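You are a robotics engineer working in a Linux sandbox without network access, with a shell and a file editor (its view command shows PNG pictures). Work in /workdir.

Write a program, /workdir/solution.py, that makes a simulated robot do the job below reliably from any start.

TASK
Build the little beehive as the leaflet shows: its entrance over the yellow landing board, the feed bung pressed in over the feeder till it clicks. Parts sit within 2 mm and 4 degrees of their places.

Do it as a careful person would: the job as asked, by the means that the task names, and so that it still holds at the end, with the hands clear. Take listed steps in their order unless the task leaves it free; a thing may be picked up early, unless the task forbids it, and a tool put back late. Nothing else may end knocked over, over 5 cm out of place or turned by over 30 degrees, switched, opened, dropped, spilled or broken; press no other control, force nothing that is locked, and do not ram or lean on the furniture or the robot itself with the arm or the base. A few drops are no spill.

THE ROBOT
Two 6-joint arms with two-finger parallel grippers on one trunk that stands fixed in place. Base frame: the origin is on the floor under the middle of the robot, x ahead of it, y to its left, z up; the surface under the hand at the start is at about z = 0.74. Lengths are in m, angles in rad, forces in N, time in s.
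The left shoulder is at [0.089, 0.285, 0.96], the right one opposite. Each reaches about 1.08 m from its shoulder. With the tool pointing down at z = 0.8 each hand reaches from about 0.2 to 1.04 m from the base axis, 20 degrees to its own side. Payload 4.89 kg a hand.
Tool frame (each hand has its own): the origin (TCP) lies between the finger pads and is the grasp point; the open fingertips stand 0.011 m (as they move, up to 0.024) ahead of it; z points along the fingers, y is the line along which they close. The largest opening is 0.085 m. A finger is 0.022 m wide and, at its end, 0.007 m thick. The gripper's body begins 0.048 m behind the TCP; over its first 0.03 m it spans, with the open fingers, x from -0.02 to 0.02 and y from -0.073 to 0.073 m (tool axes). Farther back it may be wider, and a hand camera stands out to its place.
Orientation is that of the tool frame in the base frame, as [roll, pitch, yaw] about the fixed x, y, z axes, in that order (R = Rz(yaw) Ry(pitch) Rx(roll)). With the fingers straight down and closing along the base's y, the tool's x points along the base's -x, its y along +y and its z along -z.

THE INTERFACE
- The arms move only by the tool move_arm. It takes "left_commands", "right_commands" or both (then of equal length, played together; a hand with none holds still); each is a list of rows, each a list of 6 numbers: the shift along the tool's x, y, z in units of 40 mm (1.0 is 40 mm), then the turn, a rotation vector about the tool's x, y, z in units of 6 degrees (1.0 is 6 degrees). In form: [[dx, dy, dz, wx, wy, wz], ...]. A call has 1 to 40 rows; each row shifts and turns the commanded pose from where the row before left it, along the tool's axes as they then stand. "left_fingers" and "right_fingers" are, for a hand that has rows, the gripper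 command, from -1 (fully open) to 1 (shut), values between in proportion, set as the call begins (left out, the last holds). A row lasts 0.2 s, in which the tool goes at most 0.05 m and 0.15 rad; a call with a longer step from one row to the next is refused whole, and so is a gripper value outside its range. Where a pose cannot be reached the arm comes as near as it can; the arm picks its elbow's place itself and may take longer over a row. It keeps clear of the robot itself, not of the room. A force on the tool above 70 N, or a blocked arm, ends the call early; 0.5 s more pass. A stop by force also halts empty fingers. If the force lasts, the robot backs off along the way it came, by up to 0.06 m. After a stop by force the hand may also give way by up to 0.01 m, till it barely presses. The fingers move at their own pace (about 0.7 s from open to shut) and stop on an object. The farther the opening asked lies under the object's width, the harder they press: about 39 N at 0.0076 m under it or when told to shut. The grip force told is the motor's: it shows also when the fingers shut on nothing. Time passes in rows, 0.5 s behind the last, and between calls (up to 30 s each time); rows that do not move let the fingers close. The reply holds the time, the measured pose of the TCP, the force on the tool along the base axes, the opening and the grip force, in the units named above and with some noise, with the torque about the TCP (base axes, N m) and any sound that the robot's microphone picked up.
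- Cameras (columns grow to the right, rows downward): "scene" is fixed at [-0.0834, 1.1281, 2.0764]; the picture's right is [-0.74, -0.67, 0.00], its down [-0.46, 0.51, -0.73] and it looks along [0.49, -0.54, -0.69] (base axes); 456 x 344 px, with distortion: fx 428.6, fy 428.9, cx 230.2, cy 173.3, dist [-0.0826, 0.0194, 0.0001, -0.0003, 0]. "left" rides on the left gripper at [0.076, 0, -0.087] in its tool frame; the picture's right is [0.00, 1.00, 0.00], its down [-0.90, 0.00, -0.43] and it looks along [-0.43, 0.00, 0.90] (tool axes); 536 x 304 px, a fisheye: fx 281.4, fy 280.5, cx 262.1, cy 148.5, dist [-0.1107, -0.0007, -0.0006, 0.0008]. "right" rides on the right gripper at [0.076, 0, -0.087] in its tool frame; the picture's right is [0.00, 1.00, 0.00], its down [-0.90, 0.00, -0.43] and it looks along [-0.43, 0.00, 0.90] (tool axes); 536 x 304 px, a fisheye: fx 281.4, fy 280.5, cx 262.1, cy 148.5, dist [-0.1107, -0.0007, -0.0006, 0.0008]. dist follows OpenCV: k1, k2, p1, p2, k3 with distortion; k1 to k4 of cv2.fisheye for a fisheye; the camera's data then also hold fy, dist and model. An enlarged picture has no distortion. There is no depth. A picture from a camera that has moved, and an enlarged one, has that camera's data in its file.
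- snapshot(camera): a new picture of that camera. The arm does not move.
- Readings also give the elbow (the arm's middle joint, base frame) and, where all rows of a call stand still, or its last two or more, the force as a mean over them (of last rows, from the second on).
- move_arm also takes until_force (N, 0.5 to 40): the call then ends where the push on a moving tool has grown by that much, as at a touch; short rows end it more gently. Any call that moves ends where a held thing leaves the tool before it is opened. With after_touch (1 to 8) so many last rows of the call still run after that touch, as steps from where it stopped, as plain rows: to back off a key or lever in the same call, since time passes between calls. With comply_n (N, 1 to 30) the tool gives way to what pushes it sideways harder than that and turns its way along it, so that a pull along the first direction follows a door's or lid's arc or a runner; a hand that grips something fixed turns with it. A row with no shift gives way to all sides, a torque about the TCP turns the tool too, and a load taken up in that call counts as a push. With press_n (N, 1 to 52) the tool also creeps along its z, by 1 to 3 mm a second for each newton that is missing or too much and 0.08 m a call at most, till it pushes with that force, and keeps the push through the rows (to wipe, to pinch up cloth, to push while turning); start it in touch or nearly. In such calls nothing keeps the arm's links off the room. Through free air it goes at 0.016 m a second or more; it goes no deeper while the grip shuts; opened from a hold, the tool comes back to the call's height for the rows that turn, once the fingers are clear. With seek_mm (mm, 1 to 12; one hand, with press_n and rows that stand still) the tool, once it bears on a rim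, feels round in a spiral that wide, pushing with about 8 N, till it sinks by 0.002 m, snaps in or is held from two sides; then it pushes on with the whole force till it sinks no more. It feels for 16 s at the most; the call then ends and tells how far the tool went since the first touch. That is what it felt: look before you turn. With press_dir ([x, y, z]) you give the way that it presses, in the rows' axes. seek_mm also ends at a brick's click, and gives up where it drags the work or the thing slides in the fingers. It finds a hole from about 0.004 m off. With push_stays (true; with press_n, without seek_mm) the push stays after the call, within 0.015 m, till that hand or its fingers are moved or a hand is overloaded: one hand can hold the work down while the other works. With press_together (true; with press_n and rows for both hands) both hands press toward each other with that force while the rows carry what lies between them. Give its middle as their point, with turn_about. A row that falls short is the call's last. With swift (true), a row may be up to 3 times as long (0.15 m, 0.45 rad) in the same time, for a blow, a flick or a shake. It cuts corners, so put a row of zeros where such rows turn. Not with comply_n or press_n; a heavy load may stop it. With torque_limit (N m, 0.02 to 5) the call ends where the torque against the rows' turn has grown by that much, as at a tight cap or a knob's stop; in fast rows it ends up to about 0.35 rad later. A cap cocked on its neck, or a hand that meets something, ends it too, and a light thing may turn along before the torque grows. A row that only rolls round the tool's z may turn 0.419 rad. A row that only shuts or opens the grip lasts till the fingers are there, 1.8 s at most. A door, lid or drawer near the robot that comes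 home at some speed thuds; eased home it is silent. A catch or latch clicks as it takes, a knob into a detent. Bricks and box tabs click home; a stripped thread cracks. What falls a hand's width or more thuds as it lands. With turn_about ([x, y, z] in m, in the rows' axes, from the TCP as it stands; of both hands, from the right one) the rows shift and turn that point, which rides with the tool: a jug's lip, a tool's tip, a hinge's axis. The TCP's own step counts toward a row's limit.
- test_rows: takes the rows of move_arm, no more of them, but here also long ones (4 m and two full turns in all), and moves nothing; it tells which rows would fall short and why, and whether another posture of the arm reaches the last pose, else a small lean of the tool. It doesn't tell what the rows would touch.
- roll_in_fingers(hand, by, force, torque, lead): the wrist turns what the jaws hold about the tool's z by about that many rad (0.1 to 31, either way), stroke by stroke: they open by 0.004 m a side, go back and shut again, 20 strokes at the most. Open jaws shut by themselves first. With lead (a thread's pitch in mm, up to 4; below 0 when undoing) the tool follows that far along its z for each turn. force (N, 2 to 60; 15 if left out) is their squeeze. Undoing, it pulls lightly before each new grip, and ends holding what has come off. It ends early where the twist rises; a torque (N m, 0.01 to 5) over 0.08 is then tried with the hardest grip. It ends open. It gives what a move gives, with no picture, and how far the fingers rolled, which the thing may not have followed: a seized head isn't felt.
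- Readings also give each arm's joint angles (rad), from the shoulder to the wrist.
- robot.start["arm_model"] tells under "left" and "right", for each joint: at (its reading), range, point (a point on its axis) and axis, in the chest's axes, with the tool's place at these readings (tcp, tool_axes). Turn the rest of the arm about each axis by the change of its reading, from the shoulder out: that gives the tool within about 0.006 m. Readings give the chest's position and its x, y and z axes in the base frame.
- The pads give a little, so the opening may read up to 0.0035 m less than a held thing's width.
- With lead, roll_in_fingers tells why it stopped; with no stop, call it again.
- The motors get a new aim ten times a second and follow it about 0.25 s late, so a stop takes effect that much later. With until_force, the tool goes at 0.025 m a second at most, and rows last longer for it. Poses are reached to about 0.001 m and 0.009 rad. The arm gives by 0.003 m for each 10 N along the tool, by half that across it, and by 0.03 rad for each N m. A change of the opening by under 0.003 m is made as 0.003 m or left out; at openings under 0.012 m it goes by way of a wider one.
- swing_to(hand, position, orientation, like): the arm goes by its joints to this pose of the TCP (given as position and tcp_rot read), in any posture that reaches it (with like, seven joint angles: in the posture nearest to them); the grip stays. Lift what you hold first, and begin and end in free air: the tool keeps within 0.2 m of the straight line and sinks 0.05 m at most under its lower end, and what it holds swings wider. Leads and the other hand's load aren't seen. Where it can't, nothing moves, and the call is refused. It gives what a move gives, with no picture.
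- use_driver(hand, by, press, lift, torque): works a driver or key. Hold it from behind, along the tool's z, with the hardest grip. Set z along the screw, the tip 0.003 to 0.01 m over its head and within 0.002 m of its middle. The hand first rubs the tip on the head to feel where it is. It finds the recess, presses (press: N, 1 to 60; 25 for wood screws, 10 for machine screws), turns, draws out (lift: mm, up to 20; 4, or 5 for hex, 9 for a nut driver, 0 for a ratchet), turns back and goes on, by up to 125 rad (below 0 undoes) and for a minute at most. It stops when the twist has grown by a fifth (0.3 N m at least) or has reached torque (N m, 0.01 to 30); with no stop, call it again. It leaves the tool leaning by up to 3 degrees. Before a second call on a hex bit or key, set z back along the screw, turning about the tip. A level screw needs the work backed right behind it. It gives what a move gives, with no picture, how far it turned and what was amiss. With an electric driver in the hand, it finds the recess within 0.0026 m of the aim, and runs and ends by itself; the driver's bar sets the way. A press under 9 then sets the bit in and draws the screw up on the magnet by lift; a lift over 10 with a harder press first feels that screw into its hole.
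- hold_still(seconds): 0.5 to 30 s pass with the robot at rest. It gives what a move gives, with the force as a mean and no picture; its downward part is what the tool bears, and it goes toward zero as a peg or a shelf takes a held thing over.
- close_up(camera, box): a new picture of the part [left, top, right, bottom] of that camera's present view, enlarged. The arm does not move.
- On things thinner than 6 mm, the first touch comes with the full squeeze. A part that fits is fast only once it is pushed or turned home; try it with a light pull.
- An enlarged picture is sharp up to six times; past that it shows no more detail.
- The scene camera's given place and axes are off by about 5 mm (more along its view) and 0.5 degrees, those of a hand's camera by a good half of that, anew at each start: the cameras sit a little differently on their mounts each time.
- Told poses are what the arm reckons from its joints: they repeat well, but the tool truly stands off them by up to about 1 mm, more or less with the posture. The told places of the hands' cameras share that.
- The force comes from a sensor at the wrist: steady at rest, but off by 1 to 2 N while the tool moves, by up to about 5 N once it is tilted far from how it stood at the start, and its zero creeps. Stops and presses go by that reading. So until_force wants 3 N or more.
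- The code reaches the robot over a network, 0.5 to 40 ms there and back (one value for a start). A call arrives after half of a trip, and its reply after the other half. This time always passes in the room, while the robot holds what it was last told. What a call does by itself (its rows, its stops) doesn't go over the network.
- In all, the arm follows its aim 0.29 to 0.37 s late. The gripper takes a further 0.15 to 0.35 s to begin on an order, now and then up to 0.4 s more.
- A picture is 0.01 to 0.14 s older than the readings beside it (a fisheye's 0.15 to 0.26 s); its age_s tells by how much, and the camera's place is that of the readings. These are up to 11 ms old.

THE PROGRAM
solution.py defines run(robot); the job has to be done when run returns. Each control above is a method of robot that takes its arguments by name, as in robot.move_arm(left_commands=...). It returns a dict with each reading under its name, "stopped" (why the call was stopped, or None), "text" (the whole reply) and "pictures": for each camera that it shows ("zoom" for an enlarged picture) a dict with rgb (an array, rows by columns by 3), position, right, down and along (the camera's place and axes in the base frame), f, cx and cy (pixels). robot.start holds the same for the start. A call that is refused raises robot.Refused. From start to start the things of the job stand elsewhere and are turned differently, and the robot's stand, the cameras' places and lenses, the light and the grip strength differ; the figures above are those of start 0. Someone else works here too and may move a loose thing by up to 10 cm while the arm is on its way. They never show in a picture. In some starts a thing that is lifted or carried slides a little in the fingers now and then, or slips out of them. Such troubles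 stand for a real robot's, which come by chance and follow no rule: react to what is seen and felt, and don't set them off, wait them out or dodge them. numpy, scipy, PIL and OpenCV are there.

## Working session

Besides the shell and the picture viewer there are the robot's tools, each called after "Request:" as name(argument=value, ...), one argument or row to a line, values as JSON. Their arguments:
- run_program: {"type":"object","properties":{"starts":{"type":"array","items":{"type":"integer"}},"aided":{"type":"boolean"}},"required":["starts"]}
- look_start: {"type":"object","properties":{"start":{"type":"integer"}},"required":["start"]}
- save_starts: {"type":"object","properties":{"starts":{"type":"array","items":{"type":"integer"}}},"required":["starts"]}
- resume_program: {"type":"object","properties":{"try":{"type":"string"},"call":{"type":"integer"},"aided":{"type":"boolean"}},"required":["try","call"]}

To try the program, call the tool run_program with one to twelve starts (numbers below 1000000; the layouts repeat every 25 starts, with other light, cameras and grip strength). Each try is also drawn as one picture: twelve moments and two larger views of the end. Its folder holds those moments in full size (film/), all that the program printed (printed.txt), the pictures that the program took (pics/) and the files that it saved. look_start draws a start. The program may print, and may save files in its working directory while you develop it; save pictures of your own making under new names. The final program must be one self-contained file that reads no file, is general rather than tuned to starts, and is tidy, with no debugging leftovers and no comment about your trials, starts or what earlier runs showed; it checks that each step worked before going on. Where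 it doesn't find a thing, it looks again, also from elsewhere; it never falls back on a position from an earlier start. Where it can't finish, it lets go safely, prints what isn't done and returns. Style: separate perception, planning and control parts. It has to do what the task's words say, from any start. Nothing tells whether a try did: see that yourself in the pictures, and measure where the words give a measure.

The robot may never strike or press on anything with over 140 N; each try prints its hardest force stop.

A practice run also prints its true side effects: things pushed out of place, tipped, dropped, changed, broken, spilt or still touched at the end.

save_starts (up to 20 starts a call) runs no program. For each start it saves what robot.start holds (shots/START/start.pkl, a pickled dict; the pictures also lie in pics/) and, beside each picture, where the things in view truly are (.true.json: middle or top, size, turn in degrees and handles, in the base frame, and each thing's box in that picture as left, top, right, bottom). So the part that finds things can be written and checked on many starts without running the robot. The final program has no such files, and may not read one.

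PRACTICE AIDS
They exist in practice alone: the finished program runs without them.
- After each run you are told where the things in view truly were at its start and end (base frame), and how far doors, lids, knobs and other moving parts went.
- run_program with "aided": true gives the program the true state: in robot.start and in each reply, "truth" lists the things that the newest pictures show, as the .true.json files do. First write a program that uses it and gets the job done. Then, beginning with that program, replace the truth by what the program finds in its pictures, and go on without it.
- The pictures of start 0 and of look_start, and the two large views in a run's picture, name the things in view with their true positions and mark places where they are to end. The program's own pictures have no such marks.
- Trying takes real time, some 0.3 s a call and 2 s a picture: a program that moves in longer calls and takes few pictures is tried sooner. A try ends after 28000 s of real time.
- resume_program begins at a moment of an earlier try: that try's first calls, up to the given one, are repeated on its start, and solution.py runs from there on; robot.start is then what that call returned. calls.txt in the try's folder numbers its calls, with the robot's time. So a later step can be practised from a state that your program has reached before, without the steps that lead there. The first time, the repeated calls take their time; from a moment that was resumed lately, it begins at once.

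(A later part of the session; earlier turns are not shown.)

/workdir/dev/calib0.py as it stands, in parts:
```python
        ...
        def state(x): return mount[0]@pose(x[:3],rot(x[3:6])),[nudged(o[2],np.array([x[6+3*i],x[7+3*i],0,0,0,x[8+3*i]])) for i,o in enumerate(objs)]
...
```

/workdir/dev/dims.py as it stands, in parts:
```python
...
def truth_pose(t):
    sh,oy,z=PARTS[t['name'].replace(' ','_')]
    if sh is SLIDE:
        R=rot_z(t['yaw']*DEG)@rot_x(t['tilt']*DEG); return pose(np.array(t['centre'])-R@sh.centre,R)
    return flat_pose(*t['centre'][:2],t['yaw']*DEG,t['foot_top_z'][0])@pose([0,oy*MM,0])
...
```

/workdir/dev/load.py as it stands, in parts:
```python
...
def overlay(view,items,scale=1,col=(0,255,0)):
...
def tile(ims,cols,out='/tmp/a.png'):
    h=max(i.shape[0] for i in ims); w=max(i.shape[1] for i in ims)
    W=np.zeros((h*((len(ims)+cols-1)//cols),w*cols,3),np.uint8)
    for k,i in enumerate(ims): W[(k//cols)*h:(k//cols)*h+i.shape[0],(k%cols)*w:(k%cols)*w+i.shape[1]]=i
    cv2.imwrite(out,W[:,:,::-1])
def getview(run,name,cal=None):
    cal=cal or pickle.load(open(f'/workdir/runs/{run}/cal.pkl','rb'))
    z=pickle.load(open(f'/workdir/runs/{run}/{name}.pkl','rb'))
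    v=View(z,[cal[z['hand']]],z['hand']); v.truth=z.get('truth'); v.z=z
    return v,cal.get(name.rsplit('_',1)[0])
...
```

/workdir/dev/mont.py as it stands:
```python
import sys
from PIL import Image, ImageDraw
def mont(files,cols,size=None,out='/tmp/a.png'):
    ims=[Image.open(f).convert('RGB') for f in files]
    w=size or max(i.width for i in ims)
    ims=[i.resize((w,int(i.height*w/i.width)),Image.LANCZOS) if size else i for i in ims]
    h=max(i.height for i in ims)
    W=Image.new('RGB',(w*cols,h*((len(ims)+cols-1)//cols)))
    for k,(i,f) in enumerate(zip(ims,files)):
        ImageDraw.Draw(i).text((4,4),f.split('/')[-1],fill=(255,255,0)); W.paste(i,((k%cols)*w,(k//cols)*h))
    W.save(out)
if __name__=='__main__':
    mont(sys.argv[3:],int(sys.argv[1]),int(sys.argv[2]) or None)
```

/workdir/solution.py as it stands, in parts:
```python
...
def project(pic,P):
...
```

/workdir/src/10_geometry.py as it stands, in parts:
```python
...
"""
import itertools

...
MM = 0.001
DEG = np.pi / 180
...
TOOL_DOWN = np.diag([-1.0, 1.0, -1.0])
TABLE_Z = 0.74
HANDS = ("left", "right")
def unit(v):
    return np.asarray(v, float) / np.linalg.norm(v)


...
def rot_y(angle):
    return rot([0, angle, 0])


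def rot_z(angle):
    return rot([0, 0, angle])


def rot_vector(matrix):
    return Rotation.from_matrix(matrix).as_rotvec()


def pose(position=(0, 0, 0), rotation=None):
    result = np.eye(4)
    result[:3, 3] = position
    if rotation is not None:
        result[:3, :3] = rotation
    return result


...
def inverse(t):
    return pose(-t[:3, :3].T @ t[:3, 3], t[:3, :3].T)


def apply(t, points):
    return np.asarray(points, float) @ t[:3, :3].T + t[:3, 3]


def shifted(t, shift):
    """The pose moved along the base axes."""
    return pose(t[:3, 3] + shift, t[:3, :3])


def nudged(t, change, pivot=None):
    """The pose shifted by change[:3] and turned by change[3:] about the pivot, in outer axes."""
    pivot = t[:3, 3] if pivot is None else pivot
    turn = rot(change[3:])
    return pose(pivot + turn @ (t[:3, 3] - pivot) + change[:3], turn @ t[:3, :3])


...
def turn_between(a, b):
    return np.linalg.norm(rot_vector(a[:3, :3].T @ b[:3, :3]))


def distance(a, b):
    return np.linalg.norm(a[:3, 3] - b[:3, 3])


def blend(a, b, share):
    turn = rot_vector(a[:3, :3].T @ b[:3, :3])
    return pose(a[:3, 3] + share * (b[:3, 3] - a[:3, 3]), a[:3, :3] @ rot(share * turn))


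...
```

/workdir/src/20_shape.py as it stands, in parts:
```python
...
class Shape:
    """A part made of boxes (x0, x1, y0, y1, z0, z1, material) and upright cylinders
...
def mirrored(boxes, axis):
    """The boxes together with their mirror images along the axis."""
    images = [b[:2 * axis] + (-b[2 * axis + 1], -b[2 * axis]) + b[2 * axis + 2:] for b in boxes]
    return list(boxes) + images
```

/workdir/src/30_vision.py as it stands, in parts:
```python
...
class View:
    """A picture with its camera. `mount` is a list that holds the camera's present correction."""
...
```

```bash
cd /workdir; cat > src/21_parts.py <<'E'
FLOOR = Shape([(-97, 97, -67, 67, 0, 14, "wood"), (-91.5, -7.5, -105, -67, 0, 14, "yellow"),
               (-70, 18, -22, 22, 13, 14, "black"), (-84, -77, -54, 54, 14, 20, "wood"),
               (25.5, 84, -54, 54, 14, 20, "wood")] + mirrored([(-77, 25.5, 29.2, 54, 14, 20, "wood")], 1))
MESH = Shape([(-50, 50, -28, 28, 0, 4, "steel"), (-44, 44, -22, 22, 3, 4, "grid"), (-19, 19, -3, 3, 4, 18, "steel")])
BODY = Shape(mirrored([(85, 97, -67, 67, 0, 110, "blue")], 0)
             + mirrored([(-85, 85, 61.5, 67, 95, 110, "blue"), (-85, 85, 55, 67, 16, 95, "blue"),
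                         (-85, -71.5, 55, 61.5, 95, 110, "wood"), (-52.5, -35.5, 55, 61.5, 95, 110, "wood"),
                         (-16.5, 0.5, 55, 61.5, 95, 110, "wood"), (19.5, 85, 55, 61.5, 95, 110, "wood"),
                         (30.4, 34.2, 51, 55, 7, 104, "wood"), (41.8, 45.6, 51, 55, 7, 104, "wood")], 1)
             + [(-85, 85, 55, 67, 0, 16, "blue"), (-85, -67.5, -67, -55, 0, 16, "blue"),
                (-31.5, 85, -67, -55, 0, 16, "blue"),
                (-83.6, -77.3, -74, -67, 0, 51, "wood"), (-21.7, -15.4, -74, -67, 0, 51, "wood"),
                (-83.6, -71.3, -78, -74, 0, 50, "wood"), (-27.7, -15.4, -78, -74, 0, 50, "wood")])
SLIDE = Shape([(-27, 27, -3, 3, 0, 74, "red"), (-8.7, 8.7, -20, -3, 56, 74, "red")]
              + [(x - 0.9, x + 0.9, -3, 3, 4, 16, "black") for x in np.linspace(-15, 15, 7)], spacing=2)
DIVISION = Shape([(-3, 3, -54, 54, 0, 97, "wood"), (-3, 3, -34, 34, 62, 90, "zinc")]
                 + mirrored([(-3, 3, 3, 29, z - 2.1, z + 2.1, "black") for z in (68, 76, 84)], 1))
FEEDER = Shape(mirrored([(16, 19, -52, 52, 3, 96, "white")], 0) + mirrored([(-16, 16, 49, 52, 3, 96, "white")], 1)
               + [(-16, 16, -3, 3, 76, 96, "white"), (-17.5, 17.5, -50.5, 50.5, 0, 3, "white")])
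FRAME = Shape([(-9, 9, -60.5, 60.5, 73, 81, "wood"), (-1, 1, -42, 42, 6, 73, "wax"), (-7.5, 7.5, -42, 42, 0, 6, "wood")]
              + mirrored([(-7.5, 7.5, 42, 48, 0, 73, "wood")], 1))
CROWN = Shape([(-97, 97, -67, 67, 4, 10, "wood"), (-84, 84, -54, 54, 0, 4, "wood"), (0, 12, -58, 58, 10, 30, "wood")]
              + mirrored([(88, 97, -58, 58, 10, 30, "wood")], 0) + mirrored([(-97, 97, 58, 67, 10, 30, "wood")], 1),
              holes=[(-44, 0, 7.2, -1, 10), (60.2, 0, 14.3, -1, 10)])
BUNG = Shape(cylinders=[(0, 0, 14, 0, 11, "wood"), (0, 0, 17.8, 11, 26.7, "brown")], spacing=2)
PLUG = Shape(cylinders=[(0, 0, 4.6, 0, 8, "wax"), (0, 0, 6.8, 8, 17.5, "wood"), (0, 0, 10.8, 17.5, 34.8, "orange")],
             spacing=2)
ROOF = Shape([(-106, 106, -76, 76, 0, 30, "green"), (-60, 60, -7, 7, 30, 48, "wood")])


def fingertip_ahead(opening):
    """How far the fingertips stand ahead of the TCP; the fingers swing on links."""
    return np.sqrt(0.0575 ** 2 - (opening / 2 - 0.0055) ** 2) - 0.033


@functools.lru_cache(maxsize=None)
def _hand_shape(opening_mm):
    half, tip = opening_mm / 2, fingertip_ahead(opening_mm * MM) / MM
    knuckle = max(half + 32, 64)
    finger = [(-11, 11, half, half + 7.5, tip - 38, tip), (-8, 8, half + 7.5, half + 14, tip - 38, tip - 9),
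              (-13, 13, half + 2, half + 20, tip - 45, tip - 30), (-14, 14, half, half + 32, tip - 58, tip - 40),
              (-20, 20, half * 0.6, knuckle, -78, tip - 54)]
    trunk = [(-20, 20, -38, 38, -78, -50), (-38, 38, -45, 45, -142, -72), (-45, 45, -45, 45, -190, -142),
             (-60, 60, -60, 60, -305, -190)]
    return Shape([box + ("hand",) for box in mirrored(finger, 1) + trunk], spacing=6)


def hand_shape(opening):
    """The gripper and the wrist in the tool's frame."""
    return _hand_shape(int(round(opening / MM)))


CAMERA_HOUSING = Shape([(58, 104, -22, 22, -122, -78, "hand"), (30, 70, -12, 12, -135, -100, "hand")], spacing=8)
CAMERA_IN_TOOL = pose([0.076, 0, -0.087], rot_y(-25.5 * DEG) @ rot_z(90 * DEG))


E
sed -i 's/^import itertools/import functools\nimport itertools/' src/10_geometry.py
cat > src/40_kinematics.py <<'E'
# ======================================================================================
# Planning: reach, clearance, grips and paths
# ======================================================================================

SIDE = {"left": 1, "right": -1}
ARM_SPAN = 0.817
WRIST_ROLL_RANGE = 3.0


def arm_posture(hand, tool):
    """For a tool pose: the distance from shoulder to wrist, the wrist's swing and roll, and where
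    the wrist's housings are."""
    side, along = SIDE[hand], tool[:3, 2]
    base = np.array([0.06, side * 0.42, 0.96])
    centre = tool[:3, 3] - 0.242 * along - base
    heading = np.arctan2(centre[1], centre[0]) + side * np.arcsin(min(1, 0.134 / np.hypot(*centre[:2])))
    ahead, across = np.array([np.cos(heading), np.sin(heading), 0]), np.array([-np.sin(heading), np.cos(heading), 0])
    link = unit(np.cross(along, across))
    wrist = centre - 0.1 * link
    swing = np.arccos(np.clip(-side * along @ across, -1, 1))
    roll = -side * np.arctan2(np.cross(-link, tool[:3, 0]) @ along, -link @ tool[:3, 0])
    housings = base + np.array([wrist, wrist + side * 0.13 * across])
    return np.hypot(wrist @ ahead, wrist[2]), swing, roll, housings


def strain(hand, tool):
    """0 for an easy pose of the arm, growing towards its limits, infinite beyond them."""
    span, swing, roll, housings = arm_posture(hand, tool)
    if (span > ARM_SPAN - 0.003 or span < 0.25 or abs(swing - np.pi / 2) > 1.1 or abs(roll) > WRIST_ROLL_RANGE
            or housings[:, 2].min() < TABLE_Z + 0.1):
        return np.inf
    return (max(0, span - 0.76) / 0.04) ** 2 + (max(0, abs(roll) - 2.4) / 0.5) ** 2 + (swing - np.pi / 2) ** 2


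def glide(hand, start, end, step=0.04, turn_step=0.12):
    """Poses along the straight line, rolling the way round that the wrist's range allows."""
    twist = 0.0
    rolls = np.unwrap([arm_posture(hand, blend(start, end, s))[2] for s in np.linspace(0, 1, 9)])
    if abs(rolls[-1]) > np.pi and abs(rolls[-1] - rolls[0]) > 0.3:
        twist = SIDE[hand] * np.sign(rolls[-1]) * 2 * np.pi
    probe = [blend(start, end, s) @ pose(rotation=rot_z(s * twist)) for s in np.linspace(0, 1, 13)]
    turn = 12 * max(turn_between(a, b) for a, b in zip(probe, probe[1:]))
    count = max(1, int(np.ceil(max(distance(start, end) / step, turn / turn_step))))
    return [blend(start, end, s) @ pose(rotation=rot_z(s * twist)) for s in np.arange(1, count + 1) / count]


E
cat > src/50_arms.py <<'E'
# ======================================================================================
# Control: the arms
# ======================================================================================

WIDEST = 0.085


class Arms:
    """The robot's calls in terms of poses."""

    def __init__(self, robot):
        self.robot, self.state = robot, robot.start
        self.mounts = {camera: [np.eye(4)] for camera in HANDS + ("scene",)}
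        self.sounds = ""

    def tool(self, hand):
        return pose(self.state[hand + "_position"], Rotation.from_euler("xyz", self.state[hand + "_tcp_rot"]).as_matrix())

    def opening(self, hand):
        return self.state[hand + "_opening"]

    def force(self, hand):
        return np.array(self.state[hand + "_force"])

    def _rows(self, hand, poses):
        steps = [inverse(a) @ b for a, b in zip([self.tool(hand)] + poses, poses)]
        return [np.r_[s[:3, 3] / 0.04, rot_vector(s[:3, :3]) / (6 * DEG)].tolist() for s in steps]

    def _play(self, **call):
        self.state = self.robot.move_arm(**call)
        return self.state["stopped"]

    def follow(self, paths, widths=None, **options):
        """Plays a list of poses for each hand in paths. Returns why it was stopped, or None."""
        rows = {hand: self._rows(hand, poses) for hand, poses in paths.items()}
        count = max(map(len, rows.values()))
        options.update({hand + "_fingers": float(np.clip(1 - 2 * width / WIDEST, -1, 1))
                        for hand, width in (widths or {}).items()})
        for first in range(0, count, 40):
            chunk = {hand + "_commands": (r + [[0.0] * 6] * count)[first:min(first + 40, count)]
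                     for hand, r in rows.items()}
            if self._play(**chunk, **options):
                break
        return self.state["stopped"]

    def move(self, hand, *targets, step=0.04, width=None, **options):
        """Goes through the targets on straight lines."""
        poses = [self.tool(hand)]
        for target in targets:
            poses += glide(hand, poses[-1], target, step, min(0.12, max(4 * step, 0.03)))
        return self.follow({hand: poses[1:]}, None if width is None else {hand: width}, **options)

    def settle(self, hand, target, within=0.3 * MM):
        """Takes out what a move has left over."""
        for _ in range(3):
            here = self.tool(hand)
            if distance(here, target) < within and turn_between(here, target) < 8 * within:
                break
            if self.move(hand, target, step=0.02):
                break

    def set_fingers(self, hand, width):
        self.follow({hand: [self.tool(hand)] * 4}, {hand: width})
        return self.opening(hand)

    def rest(self, seconds=0.5):
        self.state = self.robot.hold_still(seconds=seconds)

    def blank_view(self, hand, tool=None):
        """The hand's camera at this tool pose, for planning a picture."""
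        view = View(self.robot.start["pictures"][hand], self.mounts[hand], hand)
        view.told = (self.tool(hand) if tool is None else tool) @ CAMERA_IN_TOOL
        return view

    def picture(self, hand, points=None):
        """A picture from the hand's camera, enlarged to the points if there are any."""
        blank = self.blank_view(hand)
        rows, columns = blank.rgb.shape[:2]
        box = None
        if points is not None:
            pixels = blank.project(points)
            low = np.clip(pixels.min(0) - 6, [70, 0], [columns - 130, rows - 60])
            high = np.clip(pixels.max(0) + 6, low + 50, [columns - 70, rows])
            box = [int(v) for v in np.r_[low, high]]
        if box is None:
            picture = self.robot.snapshot(camera=hand)["pictures"][hand]
        else:
            picture = self.robot.close_up(camera=hand, box=box)["pictures"]["zoom"]
        view = View(picture, self.mounts[hand], hand, self.tool(hand), self.opening(hand))
        view.hidden = [(hand_shape(view.opening), view.tool)]
        return view


E
cd dev; python3 - <<'E'
from load import *
ims=[]
for i in range(3):
    v,_=getview('006_start21',f'fingers_left_{i}')
    ims.append(overlay(v,[(hand_shape(v.z['opening']),pose(*v.z['tool']))]))
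tile(ims,3)
print((inverse(pose(*v.z['tool']))@v.told).round(4)); print(CAMERA_IN_TOOL.round(4))
a=pose([.7,.2,1],rot_z(2.7)@TOOL_DOWN); b=pose([.7,.2,1],rot_z(-2.7)@TOOL_DOWN)
for h in HANDS: print([round(arm_posture(h,p)[2],1) for p in glide(h,a,b)[::6]])
E
cat > /workdir/dev/exp_head.py <<'E'
import sys; sys.path.insert(0,'/workdir/dev')
from load import *
from dims import truth_pose
def tru(robot,arms,name,cam='scene'):
    r=robot.snapshot(camera=cam); return [t for t in r['truth'] if t['name']==name]
def T0(name,k=0):
    start=int(os.getcwd().split('start')[-1])%25; d={}
    for c in ('scene','left','right'):
        for t in json.load(open(f'/workdir/shots/{start}/pics/000_{c}.true.json'))['things']: d[(t['name'],tuple(t['centre']))]=t
    return truth_pose([t for t in d.values() if t['name']==name][k])
def grip_pose(x,y,ztip,yaw,width,tilt=0):
    R=rot_z(yaw*DEG)@TOOL_DOWN@rot_y(tilt*DEG)
    return pose(np.array([x,y,ztip])*MM-R[:,2]*fingertip_ahead(width*MM),R)
def show(arms,h,tag=''):
    s=arms.state; print(tag,s['clock'],s[h+'_position'],s[h+'_tcp_rot'],'F',s[h+'_force'],s[h+'_ft_torque'],'w',s[h+'_opening'],s[h+'_grasp_force'],s['stopped'],[l for l in s['text'].split('\n') if l.split(':')[0] not in s])
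def keep(v,name): cv2.imwrite(name+'.png',v.rgb[:,:,::-1])
def look_pose(target,dist,az,tilt):
    Rc=rot_z(az*DEG)@rot_y(-tilt*DEG)@TOOL_DOWN@rot_z(90*DEG)
    return pose(np.array(target)-dist*Rc[:,2],Rc)@inverse(CAMERA_IN_TOOL)
E
cd /workdir; cat dev/exp_head.py > solution.py; cat >> solution.py <<'E'
def run(robot):
    a=Arms(robot)
    F=T0('hive floor'); B=T0('hive body')
    a.move('right',look_pose([0.85,0.1,0.8],0.42,60,65))
    h='left'
    g=F@grip_pose(3,41.5,14.6,0,25); print(strain(h,g))
    a.move(h,shifted(g,[-0.02,0,0.17]),shifted(g,[0,0,0.04]),width=0.04); a.settle(h,shifted(g,[0,0,0.04])); show(a,h,'above')
    a.move(h,g,step=0.01,until_force=6); show(a,h,'down')
    a.set_fingers(h,0); show(a,h,'shut'); keep(a.picture('right',apply(F,FLOOR.corners)),'a0')
    a.move(h,shifted(g,[0,0,0.03]),step=0.008); a.rest(1); show(a,h,'lift'); keep(a.picture('right',apply(F,FLOOR.corners)),'a1')
    g2=nudged(shifted(g,[0.0,-0.04,0.03]),np.array([0,0,0,0,0,-0.6]),F[:3,3])
    a.move(h,g2,step=0.015); a.rest(1); show(a,h,'moved'); print(tru(robot,a,'hive floor','right'))
    a.move(h,shifted(g2,[0,0,-0.035]),step=0.005,until_force=5); show(a,h,'set')
    a.set_fingers(h,0.04); a.move(h,shifted(g2,[-0.03,0,0.15])); show(a,h,'free')
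    g=B@grip_pose(0,-61,80,0,12); print(strain(h,g))
    a.move(h,shifted(g,[0,0,0.08]),width=0.04); a.move(h,g,step=0.01,until_force=6); a.rest(1); show(a,h,'down')
    a.set_fingers(h,0); show(a,h,'shut')
    a.move(h,shifted(g,[0,0,0.05]),step=0.008); a.rest(1); show(a,h,'lift'); keep(a.picture('right',apply(B,BODY.corners*[1,1,1.5])),'a2'); keep(a.picture('left'),'a3')
    print(tru(robot,a,'hive body','right'))
    a.move(h,shifted(g,[0,0,-0.005]),step=0.005,until_force=6); show(a,h,'set')
    a.set_fingers(h,0.04); a.move(h,shifted(g,[-0.03,0,0.15])); show(a,h,'free')
E
```

```text
[[-1.100e-03 -9.031e-01 -4.295e-01  7.640e-02]
 [ 1.000e+00 -7.000e-04 -1.200e-03 -3.000e-04]
 [ 7.000e-04 -4.295e-01  9.031e-01 -8.710e-02]
 [ 0.000e+00  0.000e+00  0.000e+00  1.000e+00]]
[[ 0.     -0.9026 -0.4305  0.076 ]
 [ 1.      0.      0.      0.    ]
 [ 0.     -0.4305  0.9026 -0.087 ]
 [ 0.      0.      0.      1.    ]]
[np.float64(2.7), np.float64(2.0), np.float64(1.3), np.float64(0.6), np.float64(-0.1), np.float64(-0.8), np.float64(-1.5), np.float64(-2.2)]
[np.float64(-2.2), np.float64(-2.9)]
```

View /tmp/a.png

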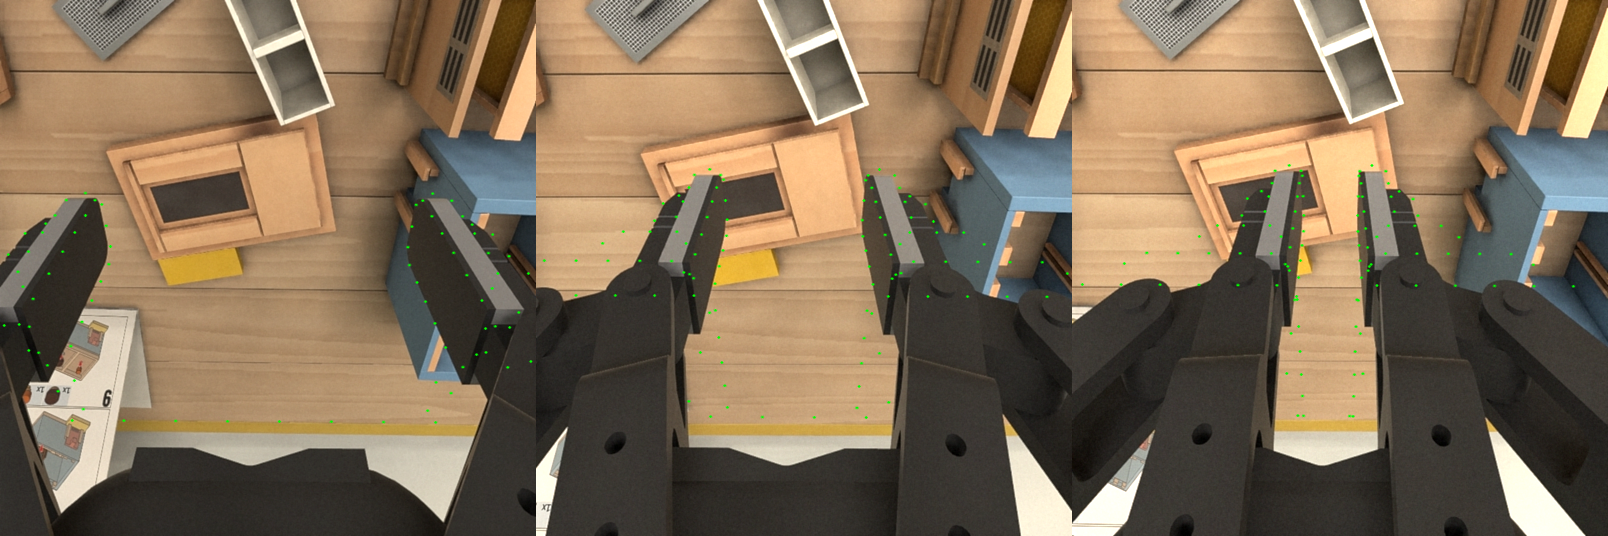

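Request:
run_program(
  starts=[21],
  aided=true,
)

```text
start 21: the program ran to its end; ended at 47 s after 29 calls; force stops 0; side effects: none; picture: runs/007_start21/film.png
truly, at the start (base frame, m): hive floor middle [0.872, 0.169, 0.75], turned 102.0 degrees; mesh screen middle [0.673, 0.087, 0.749], turned 128.0 degrees; hive body middle [0.888, 0.403, 0.795], turned -2.0 degrees; entrance slide middle [0.657, 0.604, 0.745], turned 144.0 degrees; division board middle [0.691, 0.326, 0.796], turned -94.0 degrees; wax frame middle [0.701, 0.464, 0.788], turned -94.0 degrees; wax frame middle [0.697, 0.418, 0.788], turned -94.0 degrees; wax frame middle [0.694, 0.372, 0.788], turned -94.0 degrees; fondant feeder middle [0.688, 0.209, 0.788], turned -67.0 degrees; crown board middle [0.69, -0.115, 0.755], turned -90.0 degrees; cell plug middle [0.588, 0.019, 0.757], turned 144.0 degrees; hive roof middle [0.891, -0.204, 0.764], turned -107.0 degrees; feed bung middle [0.725, -0.304, 0.753], turned 100.0 degrees; frame rack middle [0.697, 0.414, 0.751], turned -94.0 degrees; bung block middle [0.666, -0.27, 0.752], turned -81.0 degrees
truly, at the end (base frame, m): hive floor middle [0.848, 0.125, 0.75], turned 68.0 degrees; mesh screen middle [0.673, 0.087, 0.749], turned 128.0 degrees; hive body middle [0.886, 0.37, 0.795], turned -5.0 degrees; entrance slide middle [0.657, 0.604, 0.745], turned 144.0 degrees; division board middle [0.691, 0.326, 0.796], turned -94.0 degrees; wax frame middle [0.701, 0.464, 0.788], turned -94.0 degrees; wax frame middle [0.697, 0.418, 0.788], turned -94.0 degrees; wax frame middle [0.694, 0.372, 0.788], turned -94.0 degrees; fondant feeder middle [0.688, 0.209, 0.788], turned -67.0 degrees; crown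 board middle [0.69, -0.115, 0.755], turned -90.0 degrees; cell plug middle [0.588, 0.019, 0.757], turned 144.0 degrees; hive roof middle [0.891, -0.204, 0.764], turned -107.0 degrees; feed bung middle [0.725, -0.304, 0.753], turned 100.0 degrees; bung block middle [0.666, -0.27, 0.752], turned -81.0 degrees; frame rack middle [0.697, 0.414, 0.751], turned -94.0 degrees; beehive leaflet middle [1.114, -0.158, 0.873], turned -92.0 degrees
0.0
above 10.0 [0.8121, 0.1596, 0.8188] [-3.14, -0.002, -1.362] F [-0.1, -0.4, 0.1] [0.06, -0.01, 0.0] w 0.0405 0.1 None []
down 12.2 [0.8124, 0.1594, 0.779] [-3.14, -0.002, -1.362] F [0.2, 0.0, 0.1] [-0.01, 0.04, 0.02] w 0.0405 0.0 None []
shut 14.3 [0.8123, 0.1594, 0.779] [3.134, -0.005, -1.36] F [0.9, 0.7, -0.1] [-0.19, 0.14, 0.05] w 0.0255 27.6 None []
lift 17.4 [0.8117, 0.1595, 0.8085] [-3.138, 0.0, -1.361] F [-0.2, -0.1, -3.1] [0.0, 0.07, -0.02] w 0.0255 27.9 None []
moved 21.8 [0.7937, 0.1509, 0.8087] [3.135, 0.004, -1.962] F [0.1, -0.3, -2.3] [0.11, 0.12, 0.01] w 0.0255 28.2 None []
[{'name': 'hive floor', 'centre': [0.849, 0.125, 0.78], 'size': [0.194, 0.172, 0.02], 'yaw': 68.0, 'tilt': 0, 'foot_top_z': [0.769, 0.79]}]
set 24.1 [0.7934, 0.1508, 0.7791] [-3.137, 0.0, -1.962] F [-0.1, -0.3, -2.1] [0.08, 0.08, 0.01] w 0.0255 27.8 stopped in row 8 (left hand): the force on the tool changed by as much as was asked; the commanded pose now lies on the row's line, as far along as the tool got []
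free 27.6 [0.764, 0.1504, 0.9581] [3.142, -0.002, -1.962] F [0.0, -0.2, -0.8] [0.02, 0.0, -0.01] w 0.0405 0.1 None []
0.0
down 35.9 [0.8853, 0.3475, 0.8444] [3.141, 0.0, 3.103] F [0.4, -0.2, 0.2] [0.03, 0.05, 0.01] w 0.0405 0.0 None []
shut 38.0 [0.8852, 0.3474, 0.8445] [-3.141, 0.0, 3.11] F [0.4, -0.7, -0.3] [0.07, -0.14, -0.08] w 0.0119 28.3 None []
lift 41.4 [0.8858, 0.3477, 0.8943] [3.137, 0.003, 3.103] F [-0.3, -0.1, -1.2] [0.01, -0.04, -0.02] w 0.0 20.3 None []
[{'name': 'hive body', 'centre': [0.888, 0.388, 0.795], 'size': [0.194, 0.145, 0.11], 'yaw': -6.0, 'tilt': 0, 'foot_top_z': [0.74, 0.85]}]
set 43.6 [0.8858, 0.3477, 0.8681] [3.138, 0.002, 3.103] F [-0.1, -0.4, 0.6] [0.03, 0.01, 0.02] w 0.0 20.0 stopped in row 8 (left hand): the force on the tool changed by as much as was asked; the commanded pose now lies on the row's line, as far along as the tool got []
free 47.1 [0.8561, 0.3474, 0.9945] [3.141, 0.0, 3.112] F [0.1, -0.1, -0.7] [0.01, 0.01, -0.01] w 0.0401 0.1 None []
```

```bash
cd /workdir/runs/007_start21; ls film; python3 ../../dev/mont.py 4 440 a1.png a2.png a3.png film/09*.png
```

```text
00_0s.png
01_7s.png
02_7s.png
03_14s.png
04_20s.png
05_26s.png
06_26s.png
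07_34s.png
08_40s.png
09_46s.png
10_46s.png
11_47s.png
```

View /tmp/a.png

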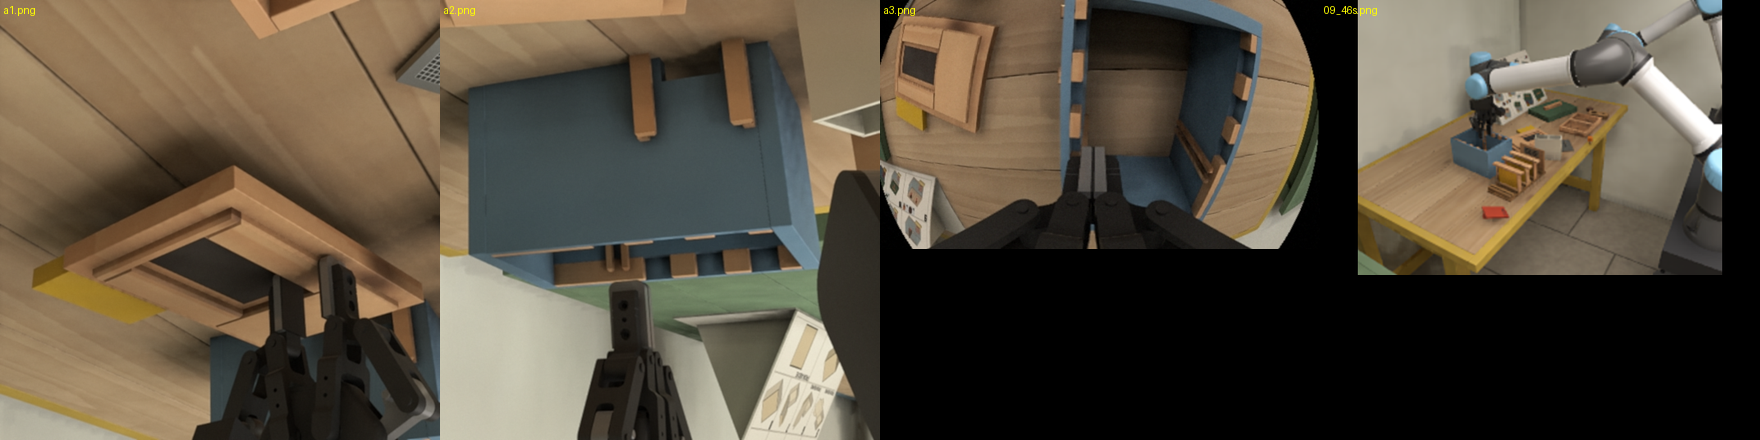

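```bash
cd /workdir; cat dev/exp_head.py > solution.py; cat >> solution.py <<'E'
def run(robot):
    a=Arms(robot)
    B=T0('hive body'); h='left'
    a.move('right',look_pose([0.85,0.25,0.8],0.42,70,65))
    for name,gl in (('long',grip_pose(0,61,74,0,12)),('short',grip_pose(-91,0,74,90,12))):
        t=tru(robot,a,'hive body','right')[0]; B=truth_pose(t)
        g=B@gl; print(name,strain(h,g))
        a.move(h,shifted(g,[0,0,0.08]),width=0.04); a.move(h,g,step=0.01,until_force=6); a.rest(1); show(a,h,'down')
        a.set_fingers(h,0); a.rest(1); show(a,h,'shut')
        for z in (2,4,7,10,15,25):
            a.move(h,shifted(g,[0,0,z*MM]),step=0.002); a.rest(1); show(a,h,z)
            t=tru(robot,a,'hive body','right')[0]; print('      ',t['centre'],t['yaw'],t['tilt'],t['foot_top_z'])
            if a.opening(h)<0.003: break
        keep(a.picture('right',apply(B,BODY.corners*[1,1,1.8])),name)
        if a.opening(h)>0.003: a.move(h,shifted(g,[0,0,-0.002]),step=0.005,until_force=8); show(a,h,'set')
        a.set_fingers(h,0.04); a.move(h,shifted(g,[-0.0,0,0.12]))
E
```

```text
(no output)
```

Request:
run_program(
  starts=[21],
  aided=true,
)

```text
start 21: the program ran to its end; ended at 71 s after 57 calls; force stops 0; side effects: none; picture: runs/008_start21/film.png
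truly, at the start (base frame, m): hive floor middle [0.872, 0.169, 0.75], turned 102.0 degrees; mesh screen middle [0.673, 0.087, 0.749], turned 128.0 degrees; hive body middle [0.888, 0.403, 0.795], turned -2.0 degrees; entrance slide middle [0.657, 0.604, 0.745], turned 144.0 degrees; division board middle [0.691, 0.326, 0.796], turned -94.0 degrees; wax frame middle [0.701, 0.464, 0.788], turned -94.0 degrees; wax frame middle [0.697, 0.418, 0.788], turned -94.0 degrees; wax frame middle [0.694, 0.372, 0.788], turned -94.0 degrees; fondant feeder middle [0.688, 0.209, 0.788], turned -67.0 degrees; crown board middle [0.69, -0.115, 0.755], turned -90.0 degrees; cell plug middle [0.588, 0.019, 0.757], turned 144.0 degrees; hive roof middle [0.891, -0.204, 0.764], turned -107.0 degrees; feed bung middle [0.725, -0.304, 0.753], turned 100.0 degrees; frame rack middle [0.697, 0.414, 0.751], turned -94.0 degrees; bung block middle [0.666, -0.27, 0.752], turned -81.0 degrees
truly, at the end (base frame, m): hive floor middle [0.872, 0.169, 0.75], turned 102.0 degrees; mesh screen middle [0.673, 0.087, 0.749], turned 128.0 degrees; hive body middle [0.888, 0.405, 0.795], turned -2.0 degrees; entrance slide middle [0.657, 0.604, 0.745], turned 144.0 degrees; division board middle [0.691, 0.326, 0.796], turned -94.0 degrees; wax frame middle [0.701, 0.464, 0.788], turned -94.0 degrees; wax frame middle [0.697, 0.418, 0.788], turned -94.0 degrees; wax frame middle [0.694, 0.372, 0.788], turned -94.0 degrees; fondant feeder middle [0.688, 0.209, 0.788], turned -67.0 degrees; crown board middle [0.69, -0.115, 0.755], turned -90.0 degrees; cell plug middle [0.588, 0.019, 0.757], turned 144.0 degrees; hive roof middle [0.891, -0.204, 0.764], turned -107.0 degrees; feed bung middle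 [0.725, -0.304, 0.753], turned 100.0 degrees; frame rack middle [0.697, 0.414, 0.751], turned -94.0 degrees; bung block middle [0.666, -0.27, 0.752], turned -81.0 degrees; beehive leaflet middle [1.114, -0.158, 0.873], turned -92.0 degrees
2.0 0 [0.74, 0.851]
4 19.1 [0.8902, 0.4692, 0.8422] [3.131, -0.001, 3.11] F [0.0, -0.4, -4.3] [0.28, -0.01, 0.0] w 0.0119 27.6 None []
       [0.887, 0.403, 0.797] -2.0 1 [0.74, 0.854]
7 21.7 [0.8902, 0.4695, 0.8452] [3.137, -0.005, 3.102] F [-0.1, -0.1, -4.4] [0.25, -0.02, -0.02] w 0.0119 27.8 None []
       [0.887, 0.403, 0.8] -2.0 1 [0.743, 0.857]
10 24.2 [0.8904, 0.4695, 0.8484] [-3.137, 0.007, 3.108] F [0.0, 0.2, -4.5] [0.19, -0.01, -0.01] w 0.0119 28.4 None []
       [0.888, 0.403, 0.804] -2.0 0 [0.749, 0.859]
15 27.0 [0.8908, 0.4696, 0.8531] [-3.138, -0.002, 3.108] F [0.1, 0.0, -4.8] [0.22, 0.02, -0.01] w 0.0119 28.3 None []
       [0.888, 0.403, 0.809] -2.0 1 [0.753, 0.865]
25 30.4 [0.8897, 0.4693, 0.8644] [-3.14, -0.003, 3.109] F [0.3, 0.1, -4.5] [0.21, 0.04, -0.01] w 0.0119 27.9 None []
       [0.887, 0.403, 0.82] -2.0 1 [0.764, 0.877]
set 32.4 [0.8905, 0.4701, 0.8391] [-3.136, 0.003, 3.1] F [-0.6, -0.1, 1.6] [0.15, 0.05, 0.02] w 0.0119 27.6 None []
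short 0.0
down 45.0 [0.7954, 0.4107, 0.8382] [-3.14, -0.002, -1.608] F [0.2, -0.1, -0.1] [0.01, 0.03, 0.01] w 0.0408 0.0 None []
shut 48.6 [0.7954, 0.4107, 0.8384] [3.136, -0.007, -1.609] F [0.3, 0.2, 0.6] [0.27, 0.02, -0.03] w 0.0119 27.5 None []
2 51.1 [0.7973, 0.4118, 0.8399] [3.142, -0.005, -1.6] F [0.2, 0.0, -3.0] [-0.13, 0.13, -0.02] w 0.0119 27.8 None []
       [0.888, 0.405, 0.796] -2.0 0 [0.74, 0.851]
4 53.7 [0.7958, 0.4122, 0.8416] [3.136, 0.005, -1.601] F [0.1, -0.3, -3.9] [0.0, 0.22, 0.01] w 0.0119 27.6 None []
       [0.886, 0.406, 0.797] -2.0 1 [0.74, 0.854]
7 56.3 [0.7959, 0.4107, 0.846] [3.14, 0.004, -1.609] F [0.2, 0.2, -4.5] [-0.03, 0.37, -0.02] w 0.0119 27.1 None []
       [0.886, 0.404, 0.801] -2.0 1 [0.744, 0.858]
10 58.9 [0.7964, 0.4125, 0.8492] [-3.131, -0.002, -1.609] F [0.0, -0.2, -4.5] [0.03, 0.33, -0.01] w 0.0119 27.6 None []
       [0.888, 0.406, 0.806] -2.0 0 [0.75, 0.861]
15 61.7 [0.7956, 0.4113, 0.853] [3.141, -0.002, -1.609] F [0.0, -0.2, -4.7] [0.02, 0.35, -0.02] w 0.0119 27.9 None []
       [0.886, 0.404, 0.808] -2.0 1 [0.752, 0.865]
25 65.1 [0.7965, 0.4118, 0.8637] [3.14, 0.002, -1.601] F [0.2, -0.4, -4.5] [0.05, 0.37, -0.02] w 0.0119 27.7 None []
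       [0.887, 0.406, 0.819] -2.0 1 [0.762, 0.875]
set 67.5 [0.7964, 0.4118, 0.839] [-3.133, 0.0, -1.607] F [-0.1, -0.5, -2.9] [-0.04, 0.02, 0.03] w 0.0119 27.8 stopped in row 6 (left hand): the force on the tool changed by as much as was asked; the commanded pose now lies on the row's line, as far along as the tool got []
```

```bash
cd /workdir; cat dev/exp_head.py > solution.py; cat >> solution.py <<'E'
def run(robot):
    a=Arms(robot); h='left'
    B=T0('hive body'); cmd=[a.tool(h)]
    def go(T,step=0.04,**kw):
        ps=glide(h,cmd[0],T,step); st=[inverse(x)@y for x,y in zip([cmd[0]]+ps,ps)]
        a.state=robot.move_arm(left_commands=[np.r_[s[:3,3]/0.04,rot_vector(s[:3,:3])/(6*DEG)].tolist() for s in st],**kw); cmd[0]=T
    def err(tag):
        t=a.tool(h); print(tag,((t-cmd[0])[:3,3]/MM).round(1),(rot_vector(t[:3,:3]@cmd[0][:3,:3].T)*1000).round(0),a.opening(h),a.force(h))
    def study(g):
        for i in range(2): a.rest(0.5); err('rest')
        for i in range(1,6): go(shifted(g,[0,0.4*i*MM,0])); err('y+.4')
        for i in range(1,6): go(shifted(g,[0,2*MM,-3*i*MM])); err('z-3')
        for i in range(2): a.rest(0.5); err('rest')
    g=B@grip_pose(0,-61,80,0,12)
    go(shifted(g,[0,0,0.08]),left_fingers=0.06); err('above'); study(shifted(g,[0,0,0.08]))
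    go(g,0.01); err('down')
    a.state=robot.move_arm(left_commands=[[0]*6]*4,left_fingers=1); err('shut')
    go(shifted(g,[0,0,0.05]),0.008); err('lift'); print(a.state['text'].split('\n')[-1])
    if a.opening(h)>0.003:
        study(shifted(g,[0,0,0.05])); go(g,0.005); err('set')
    go(cmd[0],left_fingers=0); go(shifted(g,[0,0,0.1]))
E
```

```text
(no output)
```

Request:
run_program(
  starts=[21],
  aided=true,
)

```text
start 21: the program ran to its end; ended at 39 s after 35 calls; force stops 0; side effects: none; picture: runs/009_start21/film.png
truly, at the start (base frame, m): hive floor middle [0.872, 0.169, 0.75], turned 102.0 degrees; mesh screen middle [0.673, 0.087, 0.749], turned 128.0 degrees; hive body middle [0.888, 0.403, 0.795], turned -2.0 degrees; entrance slide middle [0.657, 0.604, 0.745], turned 144.0 degrees; division board middle [0.691, 0.326, 0.796], turned -94.0 degrees; wax frame middle [0.701, 0.464, 0.788], turned -94.0 degrees; wax frame middle [0.697, 0.418, 0.788], turned -94.0 degrees; wax frame middle [0.694, 0.372, 0.788], turned -94.0 degrees; fondant feeder middle [0.688, 0.209, 0.788], turned -67.0 degrees; crown board middle [0.69, -0.115, 0.755], turned -90.0 degrees; cell plug middle [0.588, 0.019, 0.757], turned 144.0 degrees; hive roof middle [0.891, -0.204, 0.764], turned -107.0 degrees; feed bung middle [0.725, -0.304, 0.753], turned 100.0 degrees; frame rack middle [0.697, 0.414, 0.751], turned -94.0 degrees; bung block middle [0.666, -0.27, 0.752], turned -81.0 degrees
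truly, at the end (base frame, m): hive floor middle [0.872, 0.169, 0.75], turned 102.0 degrees; mesh screen middle [0.673, 0.087, 0.749], turned 128.0 degrees; hive body middle [0.888, 0.403, 0.795], turned -2.0 degrees; entrance slide middle [0.657, 0.604, 0.745], turned 144.0 degrees; division board middle [0.691, 0.326, 0.796], turned -94.0 degrees; wax frame middle [0.701, 0.464, 0.788], turned -94.0 degrees; wax frame middle [0.697, 0.418, 0.788], turned -94.0 degrees; wax frame middle [0.694, 0.372, 0.788], turned -94.0 degrees; fondant feeder middle [0.688, 0.209, 0.788], turned -67.0 degrees; crown board middle [0.69, -0.115, 0.755], turned -90.0 degrees; cell plug middle [0.588, 0.019, 0.757], turned 144.0 degrees; hive roof middle [0.891, -0.204, 0.764], turned -107.0 degrees; feed bung middle [0.725, -0.304, 0.753], turned 100.0 degrees; frame rack middle [0.697, 0.414, 0.751], turned -94.0 degrees; bung block middle [0.666, -0.27, 0.752], turned -81.0 degrees
above [-0.4 -0.1  0.5] [-0.  2.  0.] 0.0405 [ 0.   0.2 -0.3]
rest [-0.1 -0.  -0.5] [-2. -2.  0.] 0.0405 [-0.3  0.4 -0.5]
rest [-0.1 -0.  -0.4] [-2. -2.  0.] 0.0405 [-0.2  0.2 -0.3]
y+.4 [-0.1 -0.4 -0.4] [-2. -2.  0.] 0.0405 [-0.2  0.6 -0.3]
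y+.4 [ 0.1  0.1 -0.2] [-2. -2.  0.] 0.0405 [-0.4  0.5 -0.3]
y+.4 [ 0.1 -0.5 -0.2] [-2. -2.  0.] 0.0405 [-0.5  0.2 -0.4]
y+.4 [ 0.1 -0.8 -0.2] [-2. -2.  0.] 0.0405 [-0.3  0.2 -0.4]
y+.4 [-0.8 -0.  -0.4] [-2. -2.  0.] 0.0405 [-0.6  0.  -0.7]
z-3 [0.  0.1 0.3] [-2. -2.  0.] 0.0405 [ 0.2 -0.2  0.1]
z-3 [0.3 0.1 0. ] [-2. -2.  0.] 0.0405 [-0.1 -0.1 -0.2]
z-3 [ 0.   0.2 -0.1] [-2. -2.  0.] 0.0405 [-0.1 -0.2  0.5]
z-3 [ 0.1  0.1 -0.2] [-2. -2.  0.] 0.0405 [-0.4 -0.1  0. ]
z-3 [ 0.3  0.4 -0.2] [-2. -2.  0.] 0.0405 [ 0.1 -0.1  0.3]
rest [ 0.3  0.4 -0.1] [-2. -2.  0.] 0.0405 [-0.1  0.   0.3]
rest [ 0.3  0.4 -0.1] [-2. -2.  0.] 0.0405 [-0.1  0.   0.3]
down [-0.1 -0.  -0.1] [-2.  0.  0.] 0.0405 [-0.4  0.  -0.2]
shut [-0.2 -0.  -0.1] [-1.  0.  0.] 0.0119 [-0.1 -0.4 -0.4]
lift [ 0.3 -0.4 -0.4] [-4. -4.  0.] 0.0119 [-0.1  0.1 -4.2]
chest axes: [[1.0, 0.0, -0.0001], [0.0, 1.0, 0.0], [0.0001, 0.0, 1.0]]
rest [ 0.4 -0.3 -0.6] [-4. -4.  0.] 0.0119 [-0.1  0.1 -4.1]
rest [ 0.4 -0.3 -0.6] [-4. -4.  0.] 0.0119 [-0.1  0.3 -4.4]
y+.4 [ 0.1  0.3 -0.9] [-4. -4.  0.] 0.0119 [ 0.2 -0.4 -4.7]
y+.4 [ 0.  -0.1 -1. ] [-4. -4.  0.] 0.0119 [ 0.4 -0.4 -4.4]
y+.4 [ 0.  -0.5 -1. ] [-4. -4.  0.] 0.0119 [ 0.2 -0.4 -4.4]
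y+.4 [ 0.3 -0.1 -0.6] [-4. -4.  1.] 0.0119 [ 0.  -0.6 -4.2]
y+.4 [ 0.3 -0.6 -0.7] [-4. -4.  0.] 0.0119 [-0.2 -0.7 -4.5]
z-3 [ 0.2  0.1 -0.1] [-4. -4.  0.] 0.0119 [-0.1 -0.1 -4.2]
z-3 [ 0.3 -0.2 -0.6] [-4. -4.  0.] 0.0119 [ 0.4 -0.4 -4.1]
z-3 [ 0.3 -0.2 -0.1] [-4. -4.  0.] 0.0119 [ 0.4 -0.2 -4. ]
z-3 [ 0.5 -0.1 -0.5] [-4. -4.  0.] 0.0119 [ 0.  -0.2 -4. ]
z-3 [ 0.5 -0.2 -1. ] [-4. -4.  0.] 0.0119 [ 0.  -0.2 -4. ]
rest [ 0.5 -0.2 -0.9] [-4. -4.  0.] 0.0119 [-0.1 -0.2 -3.8]
rest [ 0.5 -0.2 -0.9] [-4. -4.  0.] 0.0119 [-0.3 -0.4 -4. ]
set [-0.3  0.7  0. ] [ 3. -3.  0.] 0.0119 [ 0.5 -0.1 -2.6]
```

```bash
cd /workdir; python3 - <<'E'
s=open('src/50_arms.py').read()
a=s.index('    def _rows('); b=s.index('    def rest(')
s=s[:a]+'''    def follow(self, paths, widths=None, **options):
        """Plays a list of poses for each hand in paths. Returns why it was stopped, or None."""
        count = max(map(len, paths.values()))
        paths = {hand: poses + poses[-1:] * (count - len(poses)) for hand, poses in paths.items()}
        options.update({hand + "_fingers": float(np.clip(1 - 2 * width / WIDEST, -1, 1))
                        for hand, width in (widths or {}).items()})
        for first in range(0, count, 40):
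            chunk = {hand: [self.aim[hand]] + poses[first:first + 40] for hand, poses in paths.items()}
            self.state = self.robot.move_arm(**{hand + "_commands": rows_through(poses)
                                                for hand, poses in chunk.items()}, **options)
            for hand, poses in chunk.items():
                self._update_aim(hand, poses)
            if self.state["stopped"]:
                break
        return self.state["stopped"]

    def _update_aim(self, hand, poses):
        """Keeps track of the commanded pose, from which the next rows count."""
        tool, aim = self.tool(hand), poses[-1]
        if self.state["stopped"]:
            passed = [blend(a, b, s) for a, b in zip(poses, poses[1:]) for s in np.linspace(0, 1, 21)]
            aim = min(passed, key=lambda p: distance(p, tool) + 0.05 * turn_between(p, tool))
        pressing = np.linalg.norm(self.force(hand)) > 7
        if not pressing and (distance(aim, tool) > 2 * MM or turn_between(aim, tool) > 0.014):
            aim = tool
        self.aim[hand] = aim

    def move(self, hand, *targets, step=0.04, width=None, **options):
        """Goes through the targets on straight lines."""
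        poses = [self.aim[hand]]
        for target in targets:
            poses += glide(hand, poses[-1], target, step, min(0.12, max(4 * step, 0.03)))
        return self.follow({hand: poses[1:]}, None if width is None else {hand: width}, **options)

    def move_both(self, targets):
        return self.follow({hand: glide(hand, self.aim[hand], target) for hand, target in targets.items()})

    def set_fingers(self, hand, width):
        self.follow({hand: [self.aim[hand]] * 4}, {hand: width})
        return self.opening(hand)

'''+s[b:]
s=s.replace('''        self.sounds = ""
''','''        self.aim = {hand: self.tool(hand) for hand in HANDS}
''').replace('''class Arms:''','''def rows_through(poses):
    steps = [inverse(a) @ b for a, b in zip(poses, poses[1:])]
    return [np.r_[s[:3, 3] / 0.04, rot_vector(s[:3, :3]) / (6 * DEG)].tolist() for s in steps]


class Arms:''')
open('src/50_arms.py','w').write(s)
E
cat >> dev/exp_head.py <<'E'
def raw(v): return dict(told=v.told,focal=v.focal,middle=v.middle,model=v.model,dist=v.dist,rgb=v.rgb,hand=v.hand,tool=v.tool,opening=v.opening)
E
cat >> dev/load.py <<'E'
def unraw(d,mounts):
    v=View.__new__(View); v.__dict__.update(d); v.mount=mounts[d['hand'] or 'scene']; v._gradients={}
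    v.hidden=[(hand_shape(v.opening),v.tool)] if v.hand else []
    return v
def all_truth(start):
    d={}
    for c in ('scene','left','right'):
        for t in json.load(open(f'/workdir/shots/{start%25}/pics/000_{c}.true.json'))['things']: d[(t['name'],tuple(t['centre']))]=t
    return list(d.values())
E
cat dev/exp_head.py > solution.py; cat >> solution.py <<'E'
def run(robot):
    a=Arms(robot); out={'survey':[],'cal':[]}
    for (x,tilt,z),yl,yr in (((0.65,0,1.08),0.45,-0.15),((0.65,0,1.08),0.15,-0.45),((0.86,6,1.07),0.16,-0.45),((0.86,6,1.07),0.45,-0.16)):
        R=rot_y(-tilt*DEG)@TOOL_DOWN
        a.move_both({'left':pose([x,yl,z],R),'right':pose([x,yr,z],R)})
        for h in HANDS: out['survey'].append(raw(a.picture(h)))
    F=T0('wax frame',1); C=T0('crown board')
    for az,dist,tilt in ((80,0.24,15),(0,0.36,35),(-80,0.24,15)):
        t={'left':look_pose(apply(F,[0,0,0.08]),dist,az,tilt),'right':look_pose(apply(C,[0,0,0.03]),dist,az,tilt)}
        a.move_both(t)
        out['cal'].append(raw(a.picture('left',apply(F,FRAME.corners*[11,1,1]))))
        out['cal'].append(raw(a.picture('right',apply(C,CROWN.corners))))
    pickle.dump(out,open('data.pkl','wb'))
E
```

```text
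(no output)
```

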